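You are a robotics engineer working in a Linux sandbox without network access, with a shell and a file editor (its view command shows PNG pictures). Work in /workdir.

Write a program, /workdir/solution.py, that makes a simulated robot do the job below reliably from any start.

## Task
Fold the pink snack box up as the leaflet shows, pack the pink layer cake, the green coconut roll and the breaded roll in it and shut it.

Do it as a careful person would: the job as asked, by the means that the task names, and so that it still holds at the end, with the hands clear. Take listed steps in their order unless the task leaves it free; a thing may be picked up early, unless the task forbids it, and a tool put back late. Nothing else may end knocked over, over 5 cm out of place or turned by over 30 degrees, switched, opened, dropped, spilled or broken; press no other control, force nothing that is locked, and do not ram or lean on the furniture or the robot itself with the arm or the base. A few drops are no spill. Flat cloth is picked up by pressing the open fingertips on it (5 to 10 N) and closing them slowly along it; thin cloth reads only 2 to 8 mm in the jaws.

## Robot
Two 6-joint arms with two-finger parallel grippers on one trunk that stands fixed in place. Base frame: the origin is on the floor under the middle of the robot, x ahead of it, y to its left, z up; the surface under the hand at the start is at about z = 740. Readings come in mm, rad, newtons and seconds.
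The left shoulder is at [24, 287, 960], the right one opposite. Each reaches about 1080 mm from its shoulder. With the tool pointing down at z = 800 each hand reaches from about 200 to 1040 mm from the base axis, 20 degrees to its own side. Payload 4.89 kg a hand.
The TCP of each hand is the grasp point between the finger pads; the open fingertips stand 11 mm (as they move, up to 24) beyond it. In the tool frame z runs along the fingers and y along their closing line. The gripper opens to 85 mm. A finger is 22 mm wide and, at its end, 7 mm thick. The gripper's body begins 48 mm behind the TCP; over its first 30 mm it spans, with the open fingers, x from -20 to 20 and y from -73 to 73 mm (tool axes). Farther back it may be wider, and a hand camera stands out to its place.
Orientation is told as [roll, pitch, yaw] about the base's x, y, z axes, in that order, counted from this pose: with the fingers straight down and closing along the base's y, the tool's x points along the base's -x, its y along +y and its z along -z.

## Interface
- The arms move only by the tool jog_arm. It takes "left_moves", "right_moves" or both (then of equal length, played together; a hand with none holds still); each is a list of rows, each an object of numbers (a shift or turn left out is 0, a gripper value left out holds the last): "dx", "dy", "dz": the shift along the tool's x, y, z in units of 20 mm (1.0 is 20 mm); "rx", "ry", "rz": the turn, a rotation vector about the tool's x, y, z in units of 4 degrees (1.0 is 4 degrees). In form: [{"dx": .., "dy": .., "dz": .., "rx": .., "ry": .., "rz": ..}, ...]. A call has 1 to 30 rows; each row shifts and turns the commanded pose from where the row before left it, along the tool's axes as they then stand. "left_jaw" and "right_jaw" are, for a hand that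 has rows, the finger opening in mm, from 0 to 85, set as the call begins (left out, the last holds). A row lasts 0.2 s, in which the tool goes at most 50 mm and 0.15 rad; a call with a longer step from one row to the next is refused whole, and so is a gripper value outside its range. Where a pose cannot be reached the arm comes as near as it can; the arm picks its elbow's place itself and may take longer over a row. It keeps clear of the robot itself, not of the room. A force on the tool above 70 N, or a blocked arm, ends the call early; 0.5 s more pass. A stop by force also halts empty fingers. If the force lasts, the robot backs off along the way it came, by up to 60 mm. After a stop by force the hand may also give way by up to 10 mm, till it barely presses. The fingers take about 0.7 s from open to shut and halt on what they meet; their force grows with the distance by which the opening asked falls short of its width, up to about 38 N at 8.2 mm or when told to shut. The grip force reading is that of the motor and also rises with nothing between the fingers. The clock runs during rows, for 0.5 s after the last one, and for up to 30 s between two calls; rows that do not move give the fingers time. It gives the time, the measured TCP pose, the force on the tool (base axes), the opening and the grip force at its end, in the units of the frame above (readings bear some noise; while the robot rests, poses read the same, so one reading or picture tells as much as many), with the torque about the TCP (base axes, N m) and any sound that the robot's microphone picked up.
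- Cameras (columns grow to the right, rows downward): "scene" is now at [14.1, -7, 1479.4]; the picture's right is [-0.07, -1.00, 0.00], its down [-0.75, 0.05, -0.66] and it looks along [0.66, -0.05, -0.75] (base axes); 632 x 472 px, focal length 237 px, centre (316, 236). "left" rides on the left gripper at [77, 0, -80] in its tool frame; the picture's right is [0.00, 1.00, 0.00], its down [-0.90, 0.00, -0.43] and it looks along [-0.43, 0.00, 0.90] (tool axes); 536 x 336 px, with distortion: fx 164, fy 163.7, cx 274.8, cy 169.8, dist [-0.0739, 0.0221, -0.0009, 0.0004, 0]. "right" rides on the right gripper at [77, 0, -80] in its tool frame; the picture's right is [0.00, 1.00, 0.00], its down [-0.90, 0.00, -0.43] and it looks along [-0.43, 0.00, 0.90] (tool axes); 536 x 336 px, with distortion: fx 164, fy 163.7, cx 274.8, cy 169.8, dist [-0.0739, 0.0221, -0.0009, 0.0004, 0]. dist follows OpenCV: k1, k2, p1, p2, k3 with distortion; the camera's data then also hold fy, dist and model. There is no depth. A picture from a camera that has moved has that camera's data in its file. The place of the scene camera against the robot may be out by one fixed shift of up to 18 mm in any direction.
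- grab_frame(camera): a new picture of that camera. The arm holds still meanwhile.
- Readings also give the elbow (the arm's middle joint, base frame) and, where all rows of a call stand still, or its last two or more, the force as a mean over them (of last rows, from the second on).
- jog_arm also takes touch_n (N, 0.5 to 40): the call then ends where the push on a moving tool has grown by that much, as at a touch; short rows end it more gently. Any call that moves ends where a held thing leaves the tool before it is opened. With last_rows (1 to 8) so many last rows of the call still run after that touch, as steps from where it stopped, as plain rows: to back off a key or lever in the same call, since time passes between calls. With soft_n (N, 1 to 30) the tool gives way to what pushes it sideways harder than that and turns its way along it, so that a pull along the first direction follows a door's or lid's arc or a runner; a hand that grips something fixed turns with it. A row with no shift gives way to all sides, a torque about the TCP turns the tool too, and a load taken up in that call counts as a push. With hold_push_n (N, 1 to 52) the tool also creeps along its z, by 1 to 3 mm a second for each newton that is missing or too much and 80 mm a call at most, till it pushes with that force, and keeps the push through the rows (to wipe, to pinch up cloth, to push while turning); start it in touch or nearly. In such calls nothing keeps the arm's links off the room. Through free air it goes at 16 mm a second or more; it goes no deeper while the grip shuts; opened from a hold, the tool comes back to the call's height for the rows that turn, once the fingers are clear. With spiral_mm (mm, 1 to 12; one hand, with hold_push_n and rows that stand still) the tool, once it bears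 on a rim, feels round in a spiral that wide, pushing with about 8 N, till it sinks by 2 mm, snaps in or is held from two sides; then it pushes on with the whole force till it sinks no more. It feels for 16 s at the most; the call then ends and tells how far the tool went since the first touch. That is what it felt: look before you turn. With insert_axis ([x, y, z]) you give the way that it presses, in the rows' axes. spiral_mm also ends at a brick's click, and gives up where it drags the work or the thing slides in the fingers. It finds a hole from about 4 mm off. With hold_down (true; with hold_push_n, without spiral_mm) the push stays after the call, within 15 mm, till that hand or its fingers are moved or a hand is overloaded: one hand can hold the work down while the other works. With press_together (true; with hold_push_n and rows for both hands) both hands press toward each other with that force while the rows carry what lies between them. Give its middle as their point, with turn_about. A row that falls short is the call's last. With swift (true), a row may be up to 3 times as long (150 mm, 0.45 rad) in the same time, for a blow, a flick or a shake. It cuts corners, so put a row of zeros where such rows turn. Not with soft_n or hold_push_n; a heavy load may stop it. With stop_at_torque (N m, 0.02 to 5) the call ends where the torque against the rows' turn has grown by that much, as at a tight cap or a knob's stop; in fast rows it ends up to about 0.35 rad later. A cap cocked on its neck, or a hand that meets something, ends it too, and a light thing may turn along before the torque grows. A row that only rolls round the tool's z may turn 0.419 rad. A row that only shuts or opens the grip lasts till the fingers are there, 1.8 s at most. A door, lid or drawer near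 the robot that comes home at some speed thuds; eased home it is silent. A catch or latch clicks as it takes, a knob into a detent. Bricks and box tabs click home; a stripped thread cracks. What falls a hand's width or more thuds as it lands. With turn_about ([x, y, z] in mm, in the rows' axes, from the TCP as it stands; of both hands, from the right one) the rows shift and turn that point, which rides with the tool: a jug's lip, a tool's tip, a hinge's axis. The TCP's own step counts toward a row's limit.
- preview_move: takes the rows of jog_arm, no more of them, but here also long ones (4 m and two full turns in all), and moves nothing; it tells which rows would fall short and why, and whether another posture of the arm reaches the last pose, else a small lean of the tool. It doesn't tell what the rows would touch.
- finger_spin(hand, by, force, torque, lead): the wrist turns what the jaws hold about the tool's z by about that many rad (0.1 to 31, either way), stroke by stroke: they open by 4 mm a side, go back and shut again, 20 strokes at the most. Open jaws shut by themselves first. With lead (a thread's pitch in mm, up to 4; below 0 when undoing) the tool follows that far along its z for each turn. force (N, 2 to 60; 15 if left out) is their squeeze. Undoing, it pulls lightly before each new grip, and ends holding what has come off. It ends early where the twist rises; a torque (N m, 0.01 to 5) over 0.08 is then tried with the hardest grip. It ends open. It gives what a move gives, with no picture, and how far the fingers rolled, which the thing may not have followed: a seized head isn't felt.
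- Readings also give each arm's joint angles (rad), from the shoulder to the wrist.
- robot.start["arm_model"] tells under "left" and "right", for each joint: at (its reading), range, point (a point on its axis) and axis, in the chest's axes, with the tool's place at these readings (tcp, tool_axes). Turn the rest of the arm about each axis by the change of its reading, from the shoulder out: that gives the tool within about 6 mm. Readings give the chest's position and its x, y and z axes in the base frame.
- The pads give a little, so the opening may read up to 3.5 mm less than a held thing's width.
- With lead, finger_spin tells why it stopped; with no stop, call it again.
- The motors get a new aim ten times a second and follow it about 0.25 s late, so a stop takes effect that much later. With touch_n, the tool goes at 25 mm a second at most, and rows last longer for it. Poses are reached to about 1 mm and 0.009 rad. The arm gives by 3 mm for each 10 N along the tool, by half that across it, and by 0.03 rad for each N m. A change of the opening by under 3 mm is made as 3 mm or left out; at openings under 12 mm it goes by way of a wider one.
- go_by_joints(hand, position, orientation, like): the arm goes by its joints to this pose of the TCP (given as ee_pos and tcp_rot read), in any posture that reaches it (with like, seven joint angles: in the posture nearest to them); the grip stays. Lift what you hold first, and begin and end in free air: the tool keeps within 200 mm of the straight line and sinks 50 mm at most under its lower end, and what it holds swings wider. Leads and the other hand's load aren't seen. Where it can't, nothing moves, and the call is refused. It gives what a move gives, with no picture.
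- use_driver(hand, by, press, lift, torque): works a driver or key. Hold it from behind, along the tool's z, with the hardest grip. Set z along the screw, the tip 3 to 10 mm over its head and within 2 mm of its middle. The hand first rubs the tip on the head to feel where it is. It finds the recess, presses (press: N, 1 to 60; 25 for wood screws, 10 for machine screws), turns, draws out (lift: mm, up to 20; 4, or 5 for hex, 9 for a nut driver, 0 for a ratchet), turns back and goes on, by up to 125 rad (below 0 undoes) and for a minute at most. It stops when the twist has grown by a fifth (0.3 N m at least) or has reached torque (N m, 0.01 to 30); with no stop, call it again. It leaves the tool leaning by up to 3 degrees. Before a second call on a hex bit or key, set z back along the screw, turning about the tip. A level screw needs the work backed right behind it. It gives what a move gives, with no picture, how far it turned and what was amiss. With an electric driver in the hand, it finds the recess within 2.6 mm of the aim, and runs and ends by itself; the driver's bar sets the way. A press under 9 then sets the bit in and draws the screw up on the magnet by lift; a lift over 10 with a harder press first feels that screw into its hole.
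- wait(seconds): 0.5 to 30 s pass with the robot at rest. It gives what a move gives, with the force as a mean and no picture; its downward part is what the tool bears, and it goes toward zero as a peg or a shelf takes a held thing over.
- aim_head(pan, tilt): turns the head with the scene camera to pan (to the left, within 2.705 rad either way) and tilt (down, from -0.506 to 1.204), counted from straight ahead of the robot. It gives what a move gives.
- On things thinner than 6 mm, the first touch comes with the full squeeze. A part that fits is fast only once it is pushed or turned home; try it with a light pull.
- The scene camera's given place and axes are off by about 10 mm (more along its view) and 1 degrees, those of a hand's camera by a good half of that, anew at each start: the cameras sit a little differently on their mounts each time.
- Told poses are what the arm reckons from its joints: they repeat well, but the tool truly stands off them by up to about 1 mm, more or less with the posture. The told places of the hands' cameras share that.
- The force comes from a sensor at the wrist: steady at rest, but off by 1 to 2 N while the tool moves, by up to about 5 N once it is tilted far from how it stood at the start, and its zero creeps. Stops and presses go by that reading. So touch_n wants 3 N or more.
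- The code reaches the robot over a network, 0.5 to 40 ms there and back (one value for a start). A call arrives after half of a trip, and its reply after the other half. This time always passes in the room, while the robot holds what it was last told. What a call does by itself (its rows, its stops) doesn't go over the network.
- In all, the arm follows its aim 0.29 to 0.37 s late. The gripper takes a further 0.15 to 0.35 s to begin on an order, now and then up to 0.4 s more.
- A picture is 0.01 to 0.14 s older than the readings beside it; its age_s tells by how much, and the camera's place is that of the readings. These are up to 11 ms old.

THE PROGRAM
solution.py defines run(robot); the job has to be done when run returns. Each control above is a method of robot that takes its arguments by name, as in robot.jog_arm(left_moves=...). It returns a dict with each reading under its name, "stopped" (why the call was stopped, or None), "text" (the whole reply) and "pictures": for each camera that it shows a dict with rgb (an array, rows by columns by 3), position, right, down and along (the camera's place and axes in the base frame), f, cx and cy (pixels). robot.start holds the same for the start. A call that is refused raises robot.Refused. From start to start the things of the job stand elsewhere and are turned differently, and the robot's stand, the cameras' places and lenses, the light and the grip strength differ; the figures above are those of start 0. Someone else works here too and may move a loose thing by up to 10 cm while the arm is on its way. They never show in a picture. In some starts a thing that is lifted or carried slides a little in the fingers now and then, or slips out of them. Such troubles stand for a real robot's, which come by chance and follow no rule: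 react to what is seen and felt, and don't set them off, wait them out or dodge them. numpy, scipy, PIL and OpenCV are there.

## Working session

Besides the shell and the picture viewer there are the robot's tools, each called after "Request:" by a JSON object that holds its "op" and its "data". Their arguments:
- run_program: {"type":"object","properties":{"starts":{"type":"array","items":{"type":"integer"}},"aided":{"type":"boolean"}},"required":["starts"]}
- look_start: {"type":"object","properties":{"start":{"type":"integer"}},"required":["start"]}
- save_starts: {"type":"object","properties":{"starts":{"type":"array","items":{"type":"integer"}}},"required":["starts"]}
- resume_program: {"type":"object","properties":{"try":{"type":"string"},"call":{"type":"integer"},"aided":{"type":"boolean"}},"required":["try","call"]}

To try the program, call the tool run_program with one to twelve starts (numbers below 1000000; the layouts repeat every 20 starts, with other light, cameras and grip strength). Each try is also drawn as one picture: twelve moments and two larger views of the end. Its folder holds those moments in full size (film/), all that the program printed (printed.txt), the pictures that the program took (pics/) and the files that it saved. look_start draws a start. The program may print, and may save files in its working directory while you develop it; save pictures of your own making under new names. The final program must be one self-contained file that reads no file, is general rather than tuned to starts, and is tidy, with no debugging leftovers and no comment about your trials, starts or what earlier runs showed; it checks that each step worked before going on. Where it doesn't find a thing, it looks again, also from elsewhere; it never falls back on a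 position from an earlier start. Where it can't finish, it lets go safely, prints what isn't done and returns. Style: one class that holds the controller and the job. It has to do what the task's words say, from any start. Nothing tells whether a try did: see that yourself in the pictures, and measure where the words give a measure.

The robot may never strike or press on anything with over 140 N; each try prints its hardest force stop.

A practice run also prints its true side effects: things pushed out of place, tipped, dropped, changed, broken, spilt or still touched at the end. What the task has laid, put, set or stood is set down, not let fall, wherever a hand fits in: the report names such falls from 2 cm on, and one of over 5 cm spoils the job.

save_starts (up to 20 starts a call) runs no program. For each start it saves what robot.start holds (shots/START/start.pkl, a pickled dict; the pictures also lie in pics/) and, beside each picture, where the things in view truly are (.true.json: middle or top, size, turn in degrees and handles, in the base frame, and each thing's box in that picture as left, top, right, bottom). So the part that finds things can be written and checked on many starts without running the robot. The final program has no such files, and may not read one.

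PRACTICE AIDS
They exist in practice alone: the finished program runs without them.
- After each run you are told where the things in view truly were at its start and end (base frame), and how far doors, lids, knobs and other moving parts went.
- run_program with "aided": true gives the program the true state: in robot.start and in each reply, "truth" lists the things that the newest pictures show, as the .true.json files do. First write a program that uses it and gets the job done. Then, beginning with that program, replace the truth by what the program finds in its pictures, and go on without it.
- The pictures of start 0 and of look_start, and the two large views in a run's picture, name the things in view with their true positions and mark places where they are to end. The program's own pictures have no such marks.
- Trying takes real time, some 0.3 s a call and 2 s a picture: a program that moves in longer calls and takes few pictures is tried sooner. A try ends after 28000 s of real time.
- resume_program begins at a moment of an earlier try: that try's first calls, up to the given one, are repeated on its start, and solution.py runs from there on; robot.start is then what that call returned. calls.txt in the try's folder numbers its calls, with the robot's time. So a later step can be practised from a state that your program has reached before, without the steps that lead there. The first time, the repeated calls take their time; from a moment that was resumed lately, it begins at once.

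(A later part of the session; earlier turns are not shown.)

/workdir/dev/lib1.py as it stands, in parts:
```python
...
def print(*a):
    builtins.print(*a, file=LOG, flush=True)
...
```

View /workdir/v/a.png

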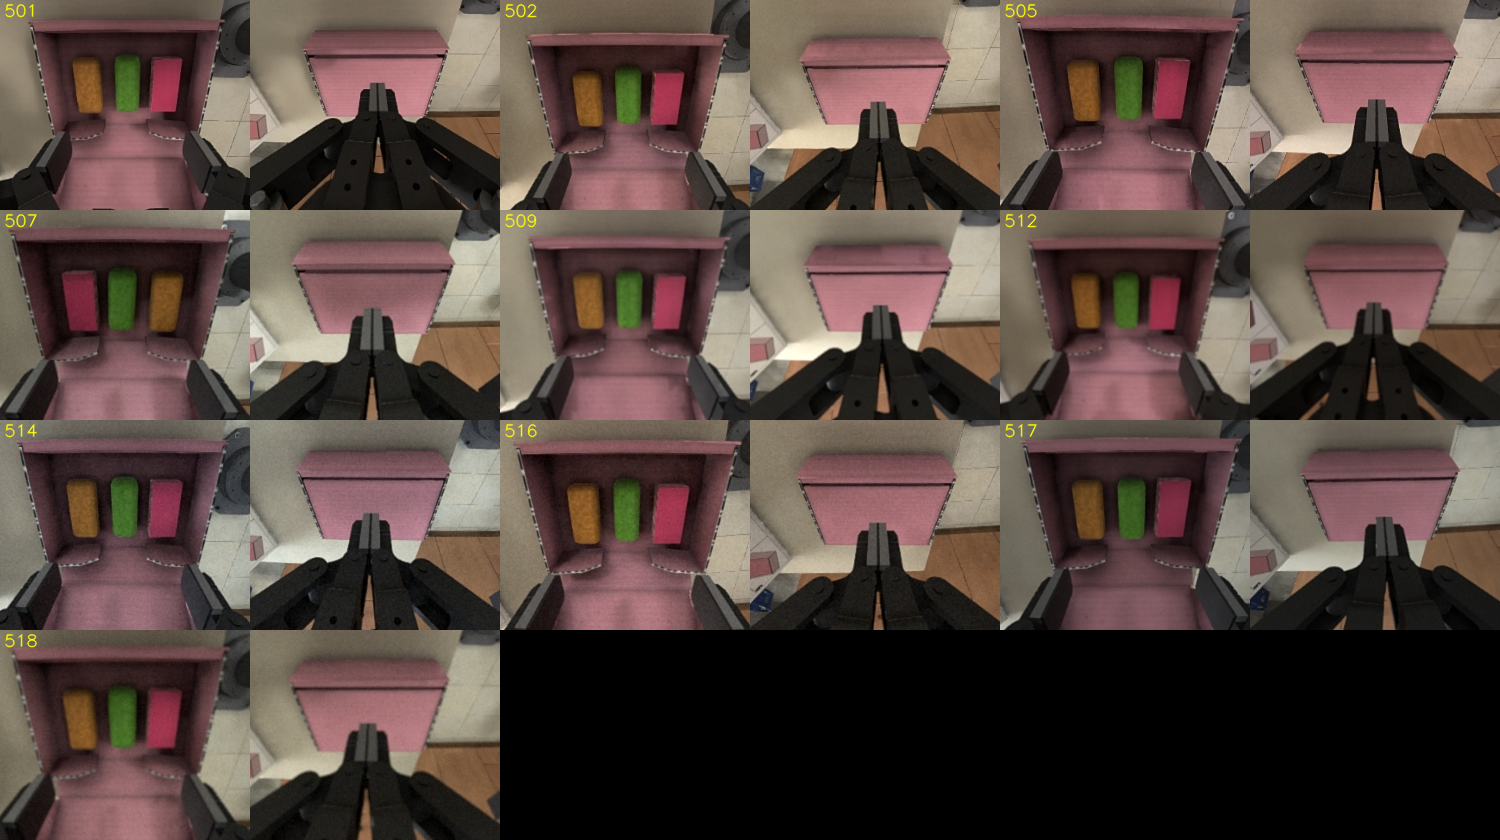

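```bash
cd /workdir && head -5 runs/086_start501/calls.txt && for d in runs/083_* runs/086_*; do echo -n "$(basename $d): "; ls $d/pics/*.png | grep -v 000_ | sed -E 's/.*\/([0-9]+)_(.).*/\1\2/' | tr '\n' ' '; echo; done; grep -il "thud" runs/083_*/calls.txt runs/086_*/calls.txt; cat runs/086_*/printed.txt | sort | uniq -c
```

```text
1 2.0 s jog_arm
2 2.0 s grab_frame
3 5.9 s jog_arm
4 9.0 s jog_arm
5 9.0 s grab_frame
083_start500: 002l 006l 009l 011l 014l 017l 022r 025r 027r 030r 032r 035r 037r 043r 063r 065r 073r 097r 122r 134r 146r 163r 205r 212r 220l 230l 239l 257l 260l 271r 281r 291r 299r 309l 311l 330r 332r 334r 335r 337r 351r 353r 360r 363r 365r 366r 368r 382r 384r 391r 394r 396r 397r 400r 411r 413r 420r 422r 428r 438l 456r 471r 
083_start503: 003l 007l 010l 012l 015l 018l 023r 026r 028r 031r 033r 036r 038r 044r 064r 066r 075r 099r 124r 136r 147r 164r 204r 212r 219l 228l 237l 256l 260l 271r 281r 291r 299r 309l 311l 330r 332r 334r 335r 337r 349r 351r 358r 361r 363r 364r 366r 384r 386r 393r 396r 398r 399r 402r 413r 415r 422r 424r 430r 438l 456r 471r 
083_start504: 002l 006l 008l 011l 013l 017l 022r 024r 027r 029r 032r 034r 036r 042r 062r 064r 072r 099r 124r 136r 147r 165r 207r 215r 222l 231l 242l 260l 264l 275r 285r 295r 303r 313l 315l 334r 336r 338r 339r 341r 357r 359r 366r 369r 371r 372r 374r 386r 388r 395r 398r 400r 401r 403r 419r 421r 428r 430r 435r 444l 462r 477r 
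083_start506: 002l 006l 009l 011l 014l 017l 022r 025r 027r 030r 032r 035r 037r 043r 064r 066r 076r 100r 126r 138r 149r 166r 206r 213r 221l 230l 239l 257l 260l 271r 281r 291r 299r 308l 310l 329r 331r 333r 334r 336r 352r 354r 361r 364r 366r 367r 369r 381r 383r 390r 393r 395r 396r 398r 414r 416r 423r 425r 431r 441l 459r 474r 
083_start508: 002l 006l 009l 011l 014l 017l 022r 025r 027r 030r 032r 035r 037r 043r 063r 065r 073r 097r 122r 135r 146r 163r 204r 212r 219l 228l 237l 259l 262l 274r 284r 294r 302r 311l 313l 333r 335r 337r 338r 340r 351r 353r 361r 364r 366r 367r 369r 380r 383r 390r 393r 395r 396r 398r 412r 414r 421r 423r 428r 436l 454r 469r 
083_start510: 002l 006l 009l 011l 014l 017l 022r 025r 027r 030r 032r 035r 037r 043r 062r 065r 074r 100r 125r 138r 149r 166r 206r 214r 221l 232l 241l 259l 263l 274r 284r 294r 302r 312l 314l 333r 335r 337r 338r 340r 352r 354r 361r 364r 366r 367r 369r 383r 385r 392r 395r 397r 398r 400r 412r 414r 421r 423r 428r 439l 457r 472r 
083_start511: 003l 007l 010l 012l 015l 018l 023r 026r 028r 031r 033r 036r 038r 044r 064r 066r 074r 099r 123r 135r 146r 166r 206r 213r 222l 231l 241l 262l 265l 276r 286r 296r 305r 314l 322r 331l 339r 347l 349l 368r 370r 372r 373r 375r 387r 389r 396r 399r 401r 402r 404r 416r 418r 425r 428r 430r 431r 433r 445r 447r 454r 456r 461r 471l 489r 503r 
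083_start513: 002l 006l 009l 011l 014l 017l 022r 025r 027r 030r 032r 035r 037r 043r 063r 065r 076r 100r 126r 138r 149r 166r 205r 213r 222l 231l 240l 257l 260l 271r 281r 291r 299r 308l 310l 329r 331r 333r 334r 336r 347r 350r 357r 360r 362r 363r 365r 377r 379r 386r 389r 391r 392r 394r 439r 441r 448r 450r 455r 463l 481r 496r 
083_start515: 002l 006l 009l 011l 014l 017l 022r 025r 027r 030r 032r 035r 037r 043r 063r 065r 075r 099r 123r 135r 146r 164r 206r 214r 223l 232l 241l 262l 265l 277r 287r 297r 305r 314l 316l 336r 338r 340r 341r 343r 354r 356r 364r 367r 369r 370r 372r 383r 385r 393r 396r 398r 399r 401r 412r 414r 422r 424r 429r 438l 456r 471r 
083_start519: 002l 006l 009l 011l 014l 017l 022r 025r 027r 030r 032r 035r 037r 043r 063r 065r 073r 098r 123r 135r 146r 164r 204r 211r 219l 230l 239l 257l 261l 272r 282r 292r 300r 310l 312l 331r 333r 335r 336r 358r 359r 361r 373r 375r 382r 385r 387r 388r 390r 406r 408r 415r 418r 420r 421r 423r 441r 443r 450r 452r 457r 467l 485r 499r 
086_start501: 002l 006l 009l 011l 014l 017l 022r 025r 027r 030r 032r 035r 037r 043r 064r 066r 086r 095r 126r 148r 160r 171r 197r 240r 248r 255l 264l 273l 290l 294l 305r 315r 325r 333r 343l 345l 364r 366r 368r 369r 371r 374r 375r 397r 398r 400r 416r 418r 425r 428r 430r 431r 433r 445r 447r 454r 457r 459r 460r 462r 478r 480r 487r 489r 494r 503l 521r 536r 
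086_start502: 003l 007l 010l 012l 015l 018l 023r 026r 028r 031r 033r 036r 038r 044r 064r 066r 074r 098r 122r 134r 145r 163r 206r 213r 221l 231l 240l 256l 259l 271r 281r 291r 299r 307l 316r 324l 326l 345r 347r 349r 350r 353r 364r 366r 373r 376r 378r 379r 382r 395r 397r 404r 408r 410r 411r 413r 416r 417r 419r 429r 439r 442r 443r 445r 456r 458r 465r 467r 472r 481l 499r 513r 
086_start505: 002l 006l 009l 011l 014l 017l 022r 025r 027r 030r 032r 035r 037r 043r 063r 065r 075r 099r 124r 136r 147r 164r 204r 212r 219l 228l 237l 254l 257l 268r 278r 288r 296r 306l 308l 327r 329r 331r 332r 334r 346r 348r 355r 358r 360r 361r 363r 379r 381r 388r 391r 393r 394r 396r 412r 414r 421r 423r 429r 437l 455r 470r 
086_start507: 003l 007l 010l 012l 015l 018l 023r 026r 028r 031r 033r 036r 038r 044r 063r 066r 074r 099r 123r 136r 147r 165r 204r 212r 218l 228l 237l 255l 258l 269r 279r 289r 298r 306l 308l 327r 329r 331r 332r 335r 346r 348r 355r 358r 361r 362r 364r 377r 379r 386r 390r 392r 393r 395r 410r 412r 420r 422r 427r 435l 453r 468r 
086_start509: 003l 007l 010l 012l 015l 018l 023r 026r 028r 031r 033r 036r 038r 044r 064r 066r 076r 102r 125r 137r 148r 175r 216r 223r 231l 241l 250l 267l 270l 282r 292r 301r 310r 319l 321l 341r 343r 345r 346r 348r 359r 361r 369r 372r 374r 375r 377r 392r 394r 402r 405r 407r 408r 410r 423r 425r 433r 435r 440r 448l 466r 481r 
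086_start512: 002l 006l 008l 011l 013l 017l 022r 024r 027r 029r 032r 034r 036r 042r 062r 064r 072r 096r 121r 134r 145r 167r 209r 216r 224l 233l 242l 259l 264l 276r 286r 296r 304r 313l 316l 335r 337r 339r 340r 342r 358r 360r 367r 370r 372r 373r 391r 392r 394r 410r 412r 419r 422r 424r 425r 427r 438r 441r 448r 450r 455r 465l 483r 498r 
086_start514: 002l 006l 009l 011l 014l 017l 023r 025r 028r 030r 033r 035r 037r 043r 064r 066r 085r 094r 118r 142r 154r 164r 191r 233r 241r 249l 258l 267l 290l 294l 305r 315r 325r 333r 341l 343l 362r 365r 367r 368r 370r 381r 383r 390r 394r 396r 397r 399r 412r 414r 421r 425r 427r 428r 430r 441r 443r 450r 452r 458r 466l 484r 499r 
086_start516: 003l 007l 010l 012l 015l 018l 023r 026r 028r 031r 033r 036r 038r 044r 064r 066r 076r 099r 125r 137r 149r 167r 207r 214r 222l 231l 240l 259l 263l 274r 284r 294r 302r 312l 314l 333r 335r 337r 338r 340r 356r 358r 365r 368r 370r 371r 374r 426r 428r 435r 439r 441r 442r 444r 455r 457r 464r 466r 472r 480l 498r 513r 
086_start517: 003l 007l 010l 012l 015l 018l 024r 026r 029r 031r 034r 036r 038r 044r 064r 066r 076r 101r 125r 137r 148r 167r 208r 215r 223l 232l 241l 260l 263l 274r 284r 294r 302r 312l 314l 333r 335r 337r 338r 340r 352r 354r 361r 364r 366r 367r 369r 381r 383r 390r 393r 395r 396r 398r 414r 416r 423r 425r 430r 439l 457r 472r 
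086_start518: 002l 006l 009l 011l 014l 017l 022r 025r 027r 030r 032r 035r 037r 043r 063r 065r 073r 097r 124r 137r 148r 166r 206r 213r 222l 231l 242l 261l 264l 275r 285r 295r 303r 312l 314l 333r 335r 337r 338r 340r 358r 360r 367r 370r 372r 373r 375r 387r 389r 396r 399r 401r 402r 404r 418r 420r 427r 429r 434r 444l 462r 477r 
     10 The box is folded, packed and shut.
```

View /workdir/runs/086_start501/film.png

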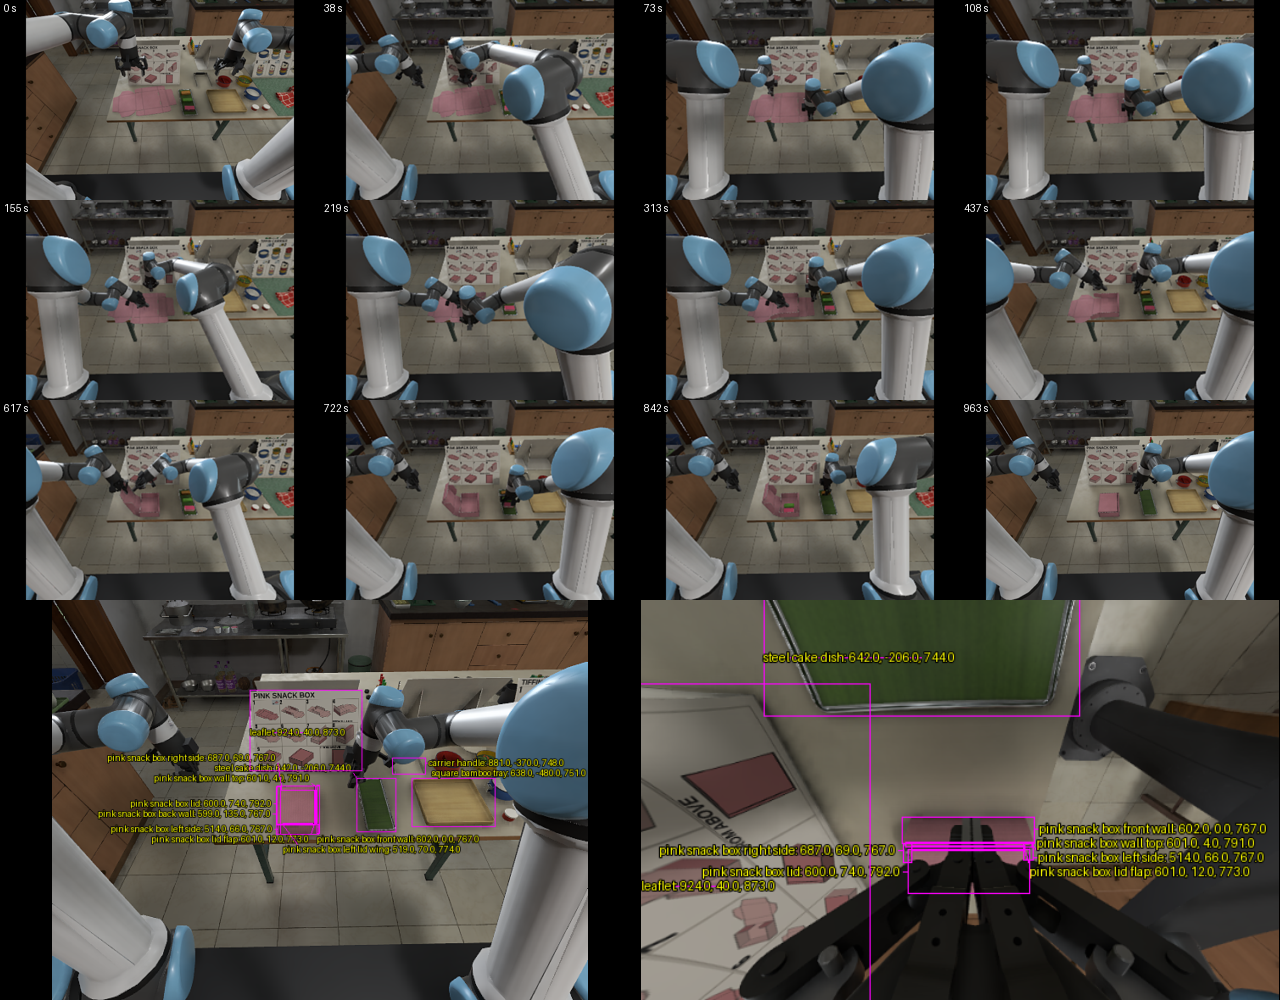

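```bash
cd /workdir && cmp solution.py dev/solution_083.py && cmp solution.py runs/086_start501/solution.py && python - <<'E'
import cv2,numpy as np
def sheet(items,out,cols=4):
    ims=[]
    for run,n in items:
        im=cv2.imread(f'runs/{run}/pics/{n:03d}_right.png')[20:320,80:470]
        im=np.clip(im*1.3,0,255).astype(np.uint8)
        cv2.putText(im,f'{run[-3:]} #{n}',(4,16),0,0.55,(0,255,255),1,cv2.LINE_AA); ims.append(im)
    while len(ims)%cols: ims.append(ims[0]*0)
    cv2.imwrite(out,np.vstack([np.hstack(ims[i:i+cols]) for i in range(0,len(ims),cols)]))
sheet([('086_start502',n) for n in (410,411,413,416,417,419,429,439,442,445,456,458)],'v/a.png')
sheet([('086_start501',n) for n in (368,371,374,397,400,416)]+[('086_start512',n) for n in (339,372,391,410)]+[('086_start516',n) for n in (374,426)],'v/b.png')
E
sed -n 370,415p runs/086_start502/calls.txt | tr '\n' ';'
```

```text
370 718.7 s jog_arm;371 718.7 s grab_frame;372 721.1 s jog_arm;373 722.6 s jog_arm;374 723.6 s wait;375 724.6 s wait;376 725.6 s wait;377 726.6 s wait;378 727.6 s wait;379 728.6 s wait;380 729.5 s jog_arm;381 729.5 s grab_frame;382 731.2 s jog_arm;383 732.0 s jog_arm;384 735.9 s jog_arm;385 737.1 s jog_arm;386 739.0 s jog_arm;387 740.1 s jog_arm;388 741.7 s jog_arm;389 742.6 s jog_arm;390 744.0 s jog_arm;391 744.0 s grab_frame;392 746.2 s jog_arm;393 746.2 s grab_frame;394 746.8 s grab_frame;395 749.2 s jog_arm;396 749.2 s grab_frame;397 751.9 s jog_arm;398 753.2 s jog_arm;399 754.2 s wait;400 755.2 s wait;401 756.2 s wait;402 757.2 s wait;403 758.2 s wait;404 759.2 s wait;405 760.9 s jog_arm;406 763.3 s jog_arm;407 763.3 s grab_frame;408 766.0 s jog_arm;409 766.0 s grab_frame;410 767.3 s jog_arm;411 771.2 s jog_arm;412 772.2 s jog_arm;413 774.1 s jog_arm;414 775.1 s jog_arm;415 776.8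 s jog_arm;
```

View /workdir/v/a.png

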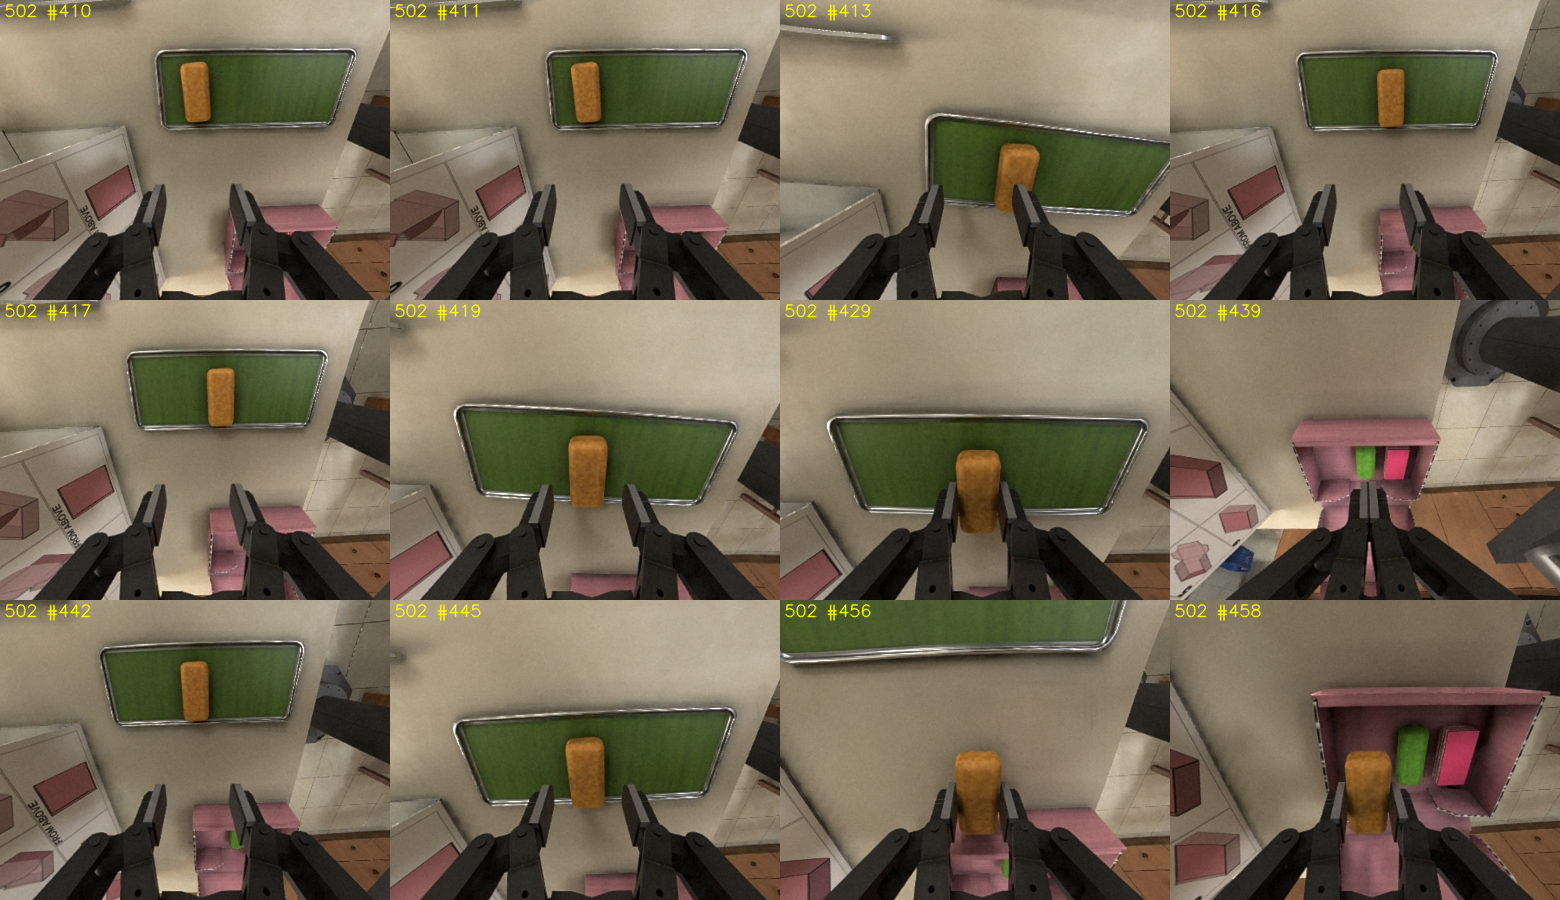

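View /workdir/v/b.png

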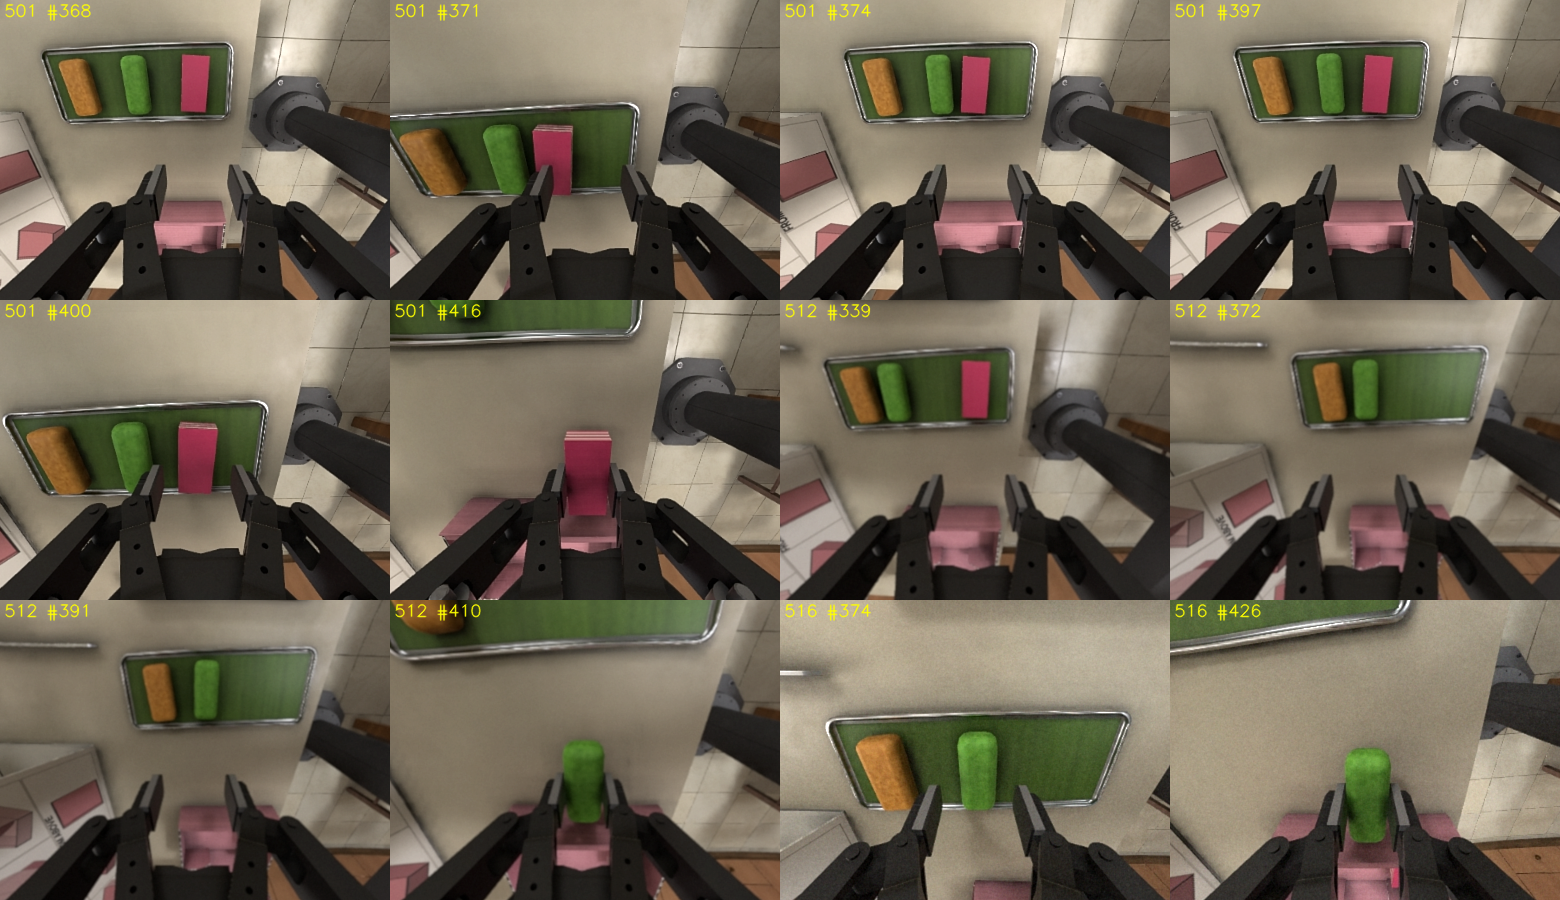

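```bash
cd /workdir && cat > solution.py <<'E'
def run(robot):
    print("STOPPED:", robot.start["stopped"])
    print(robot.start["text"])
E
cat dev/rs; cat dev/full
```

```text
#!/bin/bash
# rs RUNDIR CALL  (body of run on stdin)
cd /workdir; { echo "def run(robot):"; echo "    b = Dev(robot, '$(base64 -w0 runs/$1/at$2.pkl)')"; sed 's/^/    /'; } | dev/mk
#!/bin/bash
cd /workdir; printf 'def run(robot):\n    Dev(robot).run()\n' | dev/mk
```

Request:
{"op": "resume_program", "data": {"try": "086_start502", "call": 380}}

```text
start 502: the program ran to its end; ended at 730 s after 0 calls; force stops 0; side effects: kue risol is still touched; picture: runs/087_start502/film.png
truly, at the start (base frame, mm): pink snack box middle [656.0, 70.0, 741.0], turned -11.0 degrees; pink layer cake middle [575.0, -205.0, 754.0], turned -96.0 degrees; pink snack box inside top [656.0, 72.0, 743.0], turned -11.0 degrees; green coconut roll middle [650.0, -207.0, 755.0], turned -92.0 degrees; breaded roll middle [724.0, -209.0, 755.0], turned -88.0 degrees; pink snack box left back ear middle [563.0, 181.0, 741.0], turned to 0.0 degrees (shut 90.0, open 0.0); pink snack box left side middle [546.0, 91.0, 741.0], turned to -0.0 degrees (shut 90.0, open 0.0); pink snack box left lid wing middle [591.0, 267.0, 741.0], turned to 0.0 degrees (shut 90.0, open 0.0); steel cake dish middle [649.0, -207.0, 744.0], turned -92.0 degrees; pink snack box back wall middle [673.0, 160.0, 741.0], turned to -0.0 degrees (shut 90.0, open 0.0); pink snack box lid middle [689.0, 245.0, 741.0], turned to -0.0 degrees (shut 90.0, open 0.0); pink snack box left front ear middle [529.0, 1.0, 741.0], turned to -0.0 degrees (shut 90.0, open 0.0); pink snack box inner wall middle [628.0, -75.0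, 741.0], turned to -0.0 degrees (shut 90.0, open 0.0); pink snack box wall top middle [633.0, -48.0, 741.0], turned to -0.0 degrees (shut 90.0, open 0.0); pink snack box front wall middle [638.0, -20.0, 741.0], turned to -0.0 degrees (shut 90.0, open 0.0); pink snack box lid flap middle [705.0, 326.0, 741.0], turned to 0.0 degrees (shut 90.0, open 0.0)
truly, at the end (base frame, mm): pink snack box middle [589.0, 70.0, 741.0], turned -2.0 degrees; pink layer cake middle [541.0, 76.0, 753.0], turned -92.0 degrees; pink snack box inside top [589.0, 71.0, 743.0], turned -2.0 degrees; green coconut roll middle [589.0, 73.0, 754.0], turned -92.0 degrees; breaded roll middle [657.0, -201.0, 767.0], turned -91.0 degrees; steel cake dish middle [649.0, -207.0, 744.0], turned -92.0 degrees; pink snack box lid flap middle [594.0, 206.0, 903.0], turned to 64.2 degrees (shut 90.0, open 0.0); pink snack box lid middle [594.0, 197.0, 831.0], turned to 28.6 degrees (shut 90.0, open 0.0); pink snack box right front ear middle [644.0, 4.0, 766.0], turned to 89.6 degrees (shut 90.0, open 0.0); pink snack box front wall middle [586.0, 3.0, 767.0], turned to 89.4 degrees (shut 90.0, open 0.0); pink snack box wall top middle [586.0, 6.0, 791.0], turned to 93.6 degrees (shut 90.0, open 0.0); pink snack box inner wall middle [587.0, 10.0, 766.0], turned to 85.6 degrees (shut 90.0, open 0.0); pink snack box right lid wing middle [674.0, 178.0, 840.0], turned to 93.0 degrees (shut 90.0, open 0.0); pink snack box left lid wing middle [512.0, 184.0, 841.0], turned to 91.6 degrees (shut 90.0, open 0.0); pink snack box left front ear middle [529.0, 8.0, 767.0], turned to 89.6 degrees (shut 90.0, open 0.0); pink snack box right side middle [675.0, 66.0, 767.0], turned to 90.1 degrees (shut 90.0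, open 0.0)
truly, parts that move: pink snack box left back ear turns from 90 (shut) to 0 (open) degrees: 0 at the start, -44.9 to 164.2 on the way, 96.2 at the end; pink snack box left side turns from 90 (shut) to 0 (open) degrees: -0 at the start, -0.1 to 150.8 on the way, 89.9 at the end; pink snack box left lid wing turns from 90 (shut) to 0 (open) degrees: 0 at the start, 0 to 155.6 on the way, 91.6 at the end; pink snack box back wall turns from 90 (shut) to 0 (open) degrees: -0 at the start, -0 to 89.7 on the way, 39.9 at the end; pink snack box lid turns from 90 (shut) to 0 (open) degrees: -0 at the start, -0 to 32.4 on the way, 28.6 at the end; pink snack box left front ear turns from 90 (shut) to 0 (open) degrees: -0 at the start, -44.9 to 152.1 on the way, 89.6 at the end; pink snack box inner wall turns from 90 (shut) to 0 (open) degrees: -0 at the start, -1.3 to 109.6 on the way, 85.6 at the end; pink snack box wall top turns from 90 (shut) to 0 (open) degrees: -0 at the start, -1.6 to 97.9 on the way, 93.6 at the end
STOPPED: stopped in row 3 (right hand): the held thing left the tool; the commanded pose is now the measured one
time_s: 729.5
left_ee_pos: [601.9, 366.2, 933.7]
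left_tcp_rot: [-0.006, -0.206, -1.616]
left_force: [-0.6, 0.2, -0.9]
left_wrist_torque: [-0.06, -0.09, 0.04]
left_gripper_width: 0.0
left_finger_force: 22.6
left_joint angles: [-0.241, 0.215, 0.0, 1.885, 2.037, 1.374, -1.864]
left_elbow: [150.0, 434.8, 1375.1]
right_ee_pos: [657.3, -199.2, 784.9]
right_tcp_rot: [-0.009, 0.002, 1.555]
right_force: [0.2, -0.2, 0.1]
right_wrist_torque: [-0.03, 0.01, 0.0]
right_gripper_width: 29.7
right_finger_force: 1.5
right_joint angles: [0.143, 0.62, 0.0, 1.747, 2.375, 1.573, -1.412]
right_elbow: [302.7, -378.0, 1306.0]
right joints allow a turn about the tool's z of: [4.363, -1.571]
chest position: [-0.0, -0.1, 960.1]
chest axes: [[1.0, 0.0, 0.0001], [0.0, 1.0, 0.0], [-0.0001, 0.0, 1.0]]
head pan, tilt: [-0.164, 0.862]
stopped in row 3 (right hand): the held thing left the tool; the commanded pose is now the measured one
```

```bash
cd /workdir && cp dev/solution_083.py solution.py && cmp solution.py runs/086_start501/solution.py && echo restored
```

```text
restored
```

```bash
cd /workdir && ls -t dev | head -20; cat dev/mk; cat dev/dev*.py 2>/dev/null | head -90; ls runs | tail -45 | tr '\n' ' '; ls runs/084_*/ | head -30; diff <(cat dev/core.py) solution.py | head -80
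```

```text
solution_083.py
core_083.py
tsh
core.py
t78
aid.py
kin.py
core_069.py
solution_069.py
ends.py
final
sm
ed.py
off.py
full
rs
aid_old.py
core_aided.py
run_a.py
mk
#!/bin/bash
cd /workdir; cat dev/core.py dev/aid.py - > solution.py; python3 -m py_compile solution.py
075_start407 075_start409 075_start415 075_start419 076_start100 077_start100 078_start100 079_start100 080_start100 081_start402 081_start405 081_start407 081_start409 081_start412 081_start414 081_start416 081_start417 081_start418 081_start419 081_start421 081_start435 082_start421 083_start500 083_start503 083_start504 083_start506 083_start508 083_start510 083_start511 083_start513 083_start515 083_start519 084_start511 085_start511 086_start501 086_start502 086_start505 086_start507 086_start509 086_start512 086_start514 086_start516 086_start517 086_start518 087_start502 all.txt
at0.pkl
at109.pkl
at120.pkl
at135.pkl
at173.pkl
at196.pkl
at204.pkl
at220.pkl
at233.pkl
at242.pkl
at251.pkl
at288.pkl
at31.pkl
at315.pkl
at343.pkl
at375.pkl
at377.pkl
at80.pkl
at99.pkl
calls.txt
film
film.png
log.txt
pics
printed.txt
s001.pkl
s002.pkl
s003.pkl
s004.pkl
491d490
<         self.merits = merits
565d563
<         self.contrast = np.max(contrast)
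611d608
<                 self.log("notch", hand)
616d612
<             self.log("slid", "left")
645d640
<         self.log("rim", "right", point)
695d689
<             self.log("pried %.0f" % push, hand, point)
713d706
<         self.log("creased", "right", point)
729d721
<         self.log("ear", hand)
750d741
<         self.log("lifted", "right", TOE)
764d754
<         self.log("raised", "right", TOE)
772d761
<         self.log("level", "right", TOE)
775d763
<             self.log("dip%d" % dip, "right", HEEL)
784d771
<             self.log("in", "right", HEEL)
789d775
<         self.log("seated", "right")
819d804
<         self.log("lifted", "left", TOE)
833d817
<         self.log("pinched", "left")
842d825
<         self.log("bent", "left")
844d826
<         self.log("rest", "left")
870d851
<         self.log("outside", "right", TOE)
874d854
<         self.log("creased", "right", TOE)
900d879
<             self.say("grip", opening, self.state["right_gripper_width"], "%.2f" % np.mean(squeezes))
908d886
<         self.say("between pads %.2f" % np.median(between_pads))
948d925
<             self.say("room", room)
972d948
<         self.log("down", "right")
1030d1005
<         self.log("swung", "left", TOE)
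1038d1012
<         self.log("low", "left", HEEL)
1040d1013
<         self.log("push", "right", TOE)
1042d1014
<         self.log("lower", "left", HEEL)
1044d1015
<         self.log("lean", "right", TOE)
1046d1016
<         self.log("shut", "left", HEEL)
1049d1018
<         self.log("free", "left", HEEL)
1057d1025
<         self.log("press", "left", HEEL)
1082,1083c1050
<             except Setback as setback:
<                 self.say("SETBACK", step.__name__, setback)
---
>             except Setback:
```

```bash
cd /workdir && cat dev/aid.py; cat dev/off.py; cat dev/ed.py; grep -n -A3 "rim" runs/084_start511/log.txt | cut -c1-220 | head -40; grep -n -A3 "rim" runs/081_start402/log.txt | cut -c1-220 | head -20
```

```text
# ---- development aids
import pickle, time, base64
np.set_printoptions(precision=1, suppress=True, linewidth=200)
LOG = open('log.txt', 'w'); CALLS = open('all.txt', 'w')
TN = {n: 'pink snack box ' + n.replace('near', 'left').replace('far', 'right').replace('wing', 'lid wing').replace('flap', 'lid flap') for n in PANELS}
SHORT = {n: ''.join(w[0] for w in n.split()).upper() if ' ' in n else n.upper()[:3] for n in PANELS}
SHORT.update({'far wing': 'FWG', 'near wing': 'NWG'})
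def fmt(v, p=0): return ','.join('%.*f' % (p, x) for x in v)
class Proxy:
    def __init__(self, robot, dev, first): self.r, self.dev, self.n = robot, dev, first
    def __getattr__(self, name):
        a = getattr(self.r, name)
        if name in ('start', 'Refused'): return a
        def call(**k):
            self.n += 1
            r = a(**k); self.dev.note(r)
            return r
        return call
class Dev(BoxPacker):
    KEEP = ('aims', 'tare', 'mounts', 'balance', 'spot', 'work_spot', 'folds', 'loose', 'holder', 'clicks', 'pinching')
    def __init__(self, robot, saved=None):
        self.truth = {}; self.told = {}; self.seen = {}; self.shots = 0
        super().__init__(Proxy(robot, self, 0))
        if saved:
            saved = pickle.loads(base64.b64decode(saved))
            self.robot.n = saved.pop('n'); places = saved.pop('snack_places')
            self.snack_places = {s: places[s.name] for s in SNACKS if s.name in places}
            self.state = saved.pop('state'); self.__dict__.update(saved)
        self.note(robot.start)
    def note(self, r):
        t = r.get('truth') or []
        if isinstance(t, dict): t = t['things']
        self.seen = {x['name']: x for x in t}
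        self.truth.update(self.seen)
    def slim(self): return {k: v for k, v in self.state.items() if k not in ('pictures', 'truth')}
    def attempt(self, step, *a):
        d = {k: getattr(self, k) for k in self.KEEP}
        d.update(n=self.robot.n, state=self.slim(), snack_places={s.name: p for s, p in self.snack_places.items()})
        pickle.dump(d, open('at%d.pkl' % self.robot.n, 'wb'))
        self.say('==', step.__name__, *[getattr(x, 'name', x) for x in a], 'call', self.robot.n)
        return super().attempt(step, *a)
    def take_reply(self, r):
        super().take_reply(r)
        print(self.robot.n, '%.1f' % r['time_s'], *['%s %s e%s f%s' % (h[0], self.pose(h)[0], self.pose(h)[0] - self.pose(h, commanded=True)[0], self.force(h)) for h in ('left', 'right')], r['right_gripper_width'], r['right_finger_force'], file=CALLS, flush=True)
        odd = [l for l in r['text'].split('\n') if l and not l.startswith(('time_s', 'left', 'right', 'chest', 'head', 'stops so far'))]
        if odd: self.say('TEXT', str(odd)[:150])
    def say(self, *a):
        print('%.0f' % self.state['time_s'], *a, file=LOG, flush=True)
    def true_spot(self):
        b = self.seen.get('pink snack box')
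        return np.array([*b['centre'][:2], b['yaw']]) if b else None
    def angles(self):
        out = []
        for n, s in SHORT.items():
            x = self.seen.get(TN[n])
            if x and abs(x['now'] - self.told.get(s, 0)) > 1.5:
                self.told[s] = x['now']; out.append('%s=%.0f' % (s, x['now']))
        b = self.true_spot()
        if b is not None:
            v = '(%s)' % fmt(b)
            if v != self.told.get('box'): out.append(v)
            self.told['box'] = v
        return ' '.join(out)
    def log(self, tag, hand, point=TIP):
        self.say(' .', tag, fmt(self.pose(hand, point)[0], 1), 'L', fmt(self.force('left')), 'R', fmt(self.force('right')), self.angles())
    def look(self, cam):
        v = super().look(cam); self.shots += 1; self.cam = cam
        pic = dict(v.lens); pic['png'] = cv2.imencode('.png', np.asarray(pic.pop('rgb'), np.uint8))[1]
        pickle.dump(dict(pic=pic, cam=cam, truth=dict(self.truth), seen=list(self.seen), state=self.slim(), **{k: getattr(self, k) for k in self.KEEP}), open('s%03d.pkl' % self.shots, 'wb'))
        return v
    def fit_box(self, view, *a, **k):
        t0 = time.process_time(); ok = super().fit_box(view, *a, **k); t = self.true_spot()
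        tr = lambda n: '/%.0f' % self.seen[TN[n]]['now'] if TN[n] in self.seen else ''
        self.say(' fit', self.shots, self.cam[0], '' if ok else 'FAILED', fmt(self.spot, 1) if t is None else 'err ' + fmt(self.spot - t, 1), *['%s %.0f%s' % (SHORT[n], self.folds[n], tr(n)) for n in self.loose])
        return ok
    def calibrate(self, hand):
        super().calibrate(hand); t = self.true_spot()
        self.say(' cal', hand, fmt(self.spot, 1) if t is None else 'err ' + fmt(self.spot - t, 1), 'mount', fmt(self.mounts[hand], 1), 'bal', fmt(self.balance[hand], 2))
    def find_table_edge(self):
        r = super().find_table_edge(); self.say(' edge', self.shots, fmt(r)); return r
    def spot_snack(self, view, snack, near, span):
        r = super().spot_snack(view, snack, near, span); t = self.seen.get(snack.name)
        s = 'none' if r is None else fmt([*r[0][:2], r[1]])
        if t: s += ' true ' + fmt([*self.to_box(np.array(t['centre'], float)), (t['yaw'] - self.spot[2] + 30) % 180 - 120])
        self.say(' snack', self.shots, snack.name[:5], s, 'c%.2f' % self.contrast)
        return r
import sys,pickle,glob,time,numpy as np,cv2
sys.path.insert(0,'/workdir/dev')
from core import *
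np.set_printoptions(precision=1,suppress=True,linewidth=200)
def L(f): return pickle.load(open(f,'rb'))
def draw(view,spot,folds,k=2):
    im=cv2.resize(np.clip(view.rgb,0,255).astype(np.uint8),None,fx=k,fy=k,interpolation=cv2.INTER_CUBIC)
    im[cv2.resize((view.pink==0).astype(np.uint8),None,fx=k,fy=k)>0,2]+=60
    for o in box_outlines(spot,folds,view.place):
        cv2.polylines(im,[np.round((to_pixels(view,o)*k+(k-1)/2)*16).astype(np.int32)],True,(0,255,255),1,cv2.LINE_AA,4)
    c,f,n=match_edges(view,spot,folds,3)
    for p in f: cv2.circle(im,tuple(np.round(p*k+(k-1)/2).astype(int).tolist()),1,(255,255,0),-1)
    return im
def mont(ims,cols,out='/workdir/v/a.png'):
    ims=list(ims)
    while len(ims)%cols: ims.append(ims[0]*0)
    cv2.imwrite(out,np.vstack([np.hstack(ims[i:i+cols]) for i in range(0,len(ims),cols)])[:,:,::-1])
TN={n:'pink snack box '+n.replace('near','left').replace('far','right').replace('wing','lid wing').replace('flap','lid flap') for n in PANELS}
def truth(d):
    T=d['truth']; b=T['pink snack box']
    return np.array([*b['centre'][:2],b['yaw']]),{n:(T[t]['now'] if t in T else 0.) for n,t in TN.items()}
class Rb: start={}
def rig(d,bal,m):
    class R:
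        start=d['state']
        def grab_frame(camera): return {'pictures':{camera:d['pic']}}
    b=BoxPacker(R); b.balance[d['cam']]=bal; b.mounts[d['cam']]=m
    return b,b.look(d['cam'])
def shot(run,i):
    d=L(f'/workdir/runs/{run}/s{i:03d}.pkl'); d['pic']['rgb']=cv2.imdecode(d['pic']['png'],1)
    class R:
        start=d['state']
        def grab_frame(camera): return {'pictures':{camera:d['pic']}}
    b=BoxPacker(R)
    for k in ('mounts','balance','spot','folds','loose'): setattr(b,k,d[k])
    return d,b,b.look(d['cam'])
def pinkim(v,k=2): return cv2.resize(np.dstack([(v.pink*127+128).astype(np.uint8)]*3),None,fx=k,fy=k)
P='/workdir/dev/core.py'
s=open(P).read()
def rep(a,b,n=1):
    global s
    assert s.count(a)>=1 and (n==0 or s.count(a)==n),(s.count(a),a)
    s=s.replace(a,b); open(P,'w').write(s)
def between(a,b,new):
    global s
    i=s.index(a); j=s.index(b,i+1); s=s[:i]+new+s[j:]; open(P,'w').write(s)
79:568  . rim -0.1,-67.5,51.9 L -0,0,0 R -0,-0,20 (598,57,2)
80-571  fit 34 l  err -0.2,2.4,-0.2 BW 44/44 LID 29 FLA -4/-0
81-573  fit 35 l  err 0.1,1.5,-0.2 BW 42/44 LID 30 FLA -2/-0
82-581  . pinched -45.6,146.5,172.3 L -2,0,1 R -0,-0,20 
--
138:744  . rim 0.6,-69.3,50.9 L -0,0,0 R -0,-1,14 
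139-746  fit 60 l  err 0.1,0.2,0.0 BW 37/40 LID 34 FLA 50/63
140-761  . swung -1.2,29.5,82.0 L -0,0,1 R 0,-2,13 BW=88 LID=56 (598,59,2)
141-767  . low -0.5,44.8,64.8 L 0,1,3 R 2,1,-0 BW=91 LID=61
81:603  . rim 0.3,-68.2,51.7 L -0,1,0 R 0,1,21 
82-606  fit 34 l  err 0.7,0.7,0.6 BW 44/45 LID 29 FLA -2/-0
83-607  fit 35 l  err 0.8,2.8,0.6 BW 45/45 LID 28 FLA -4/-0
84-616  . pinched -45.1,146.3,174.2 L -0,1,-1 R 0,0,22 
--
141:790  . rim 0.4,-69.7,49.4 L 1,1,-1 R 0,-1,15 
142-793  fit 60 l  err 0.7,-0.5,-0.4 BW 37/40 LID 33 FLA 51/64
143-807  . swung -0.2,28.3,79.6 L 0,2,2 R 0,-1,13 BW=91 LID=55
144-813  . low 0.1,43.9,62.8 L -0,2,3 R 1,0,0 LID=65
```

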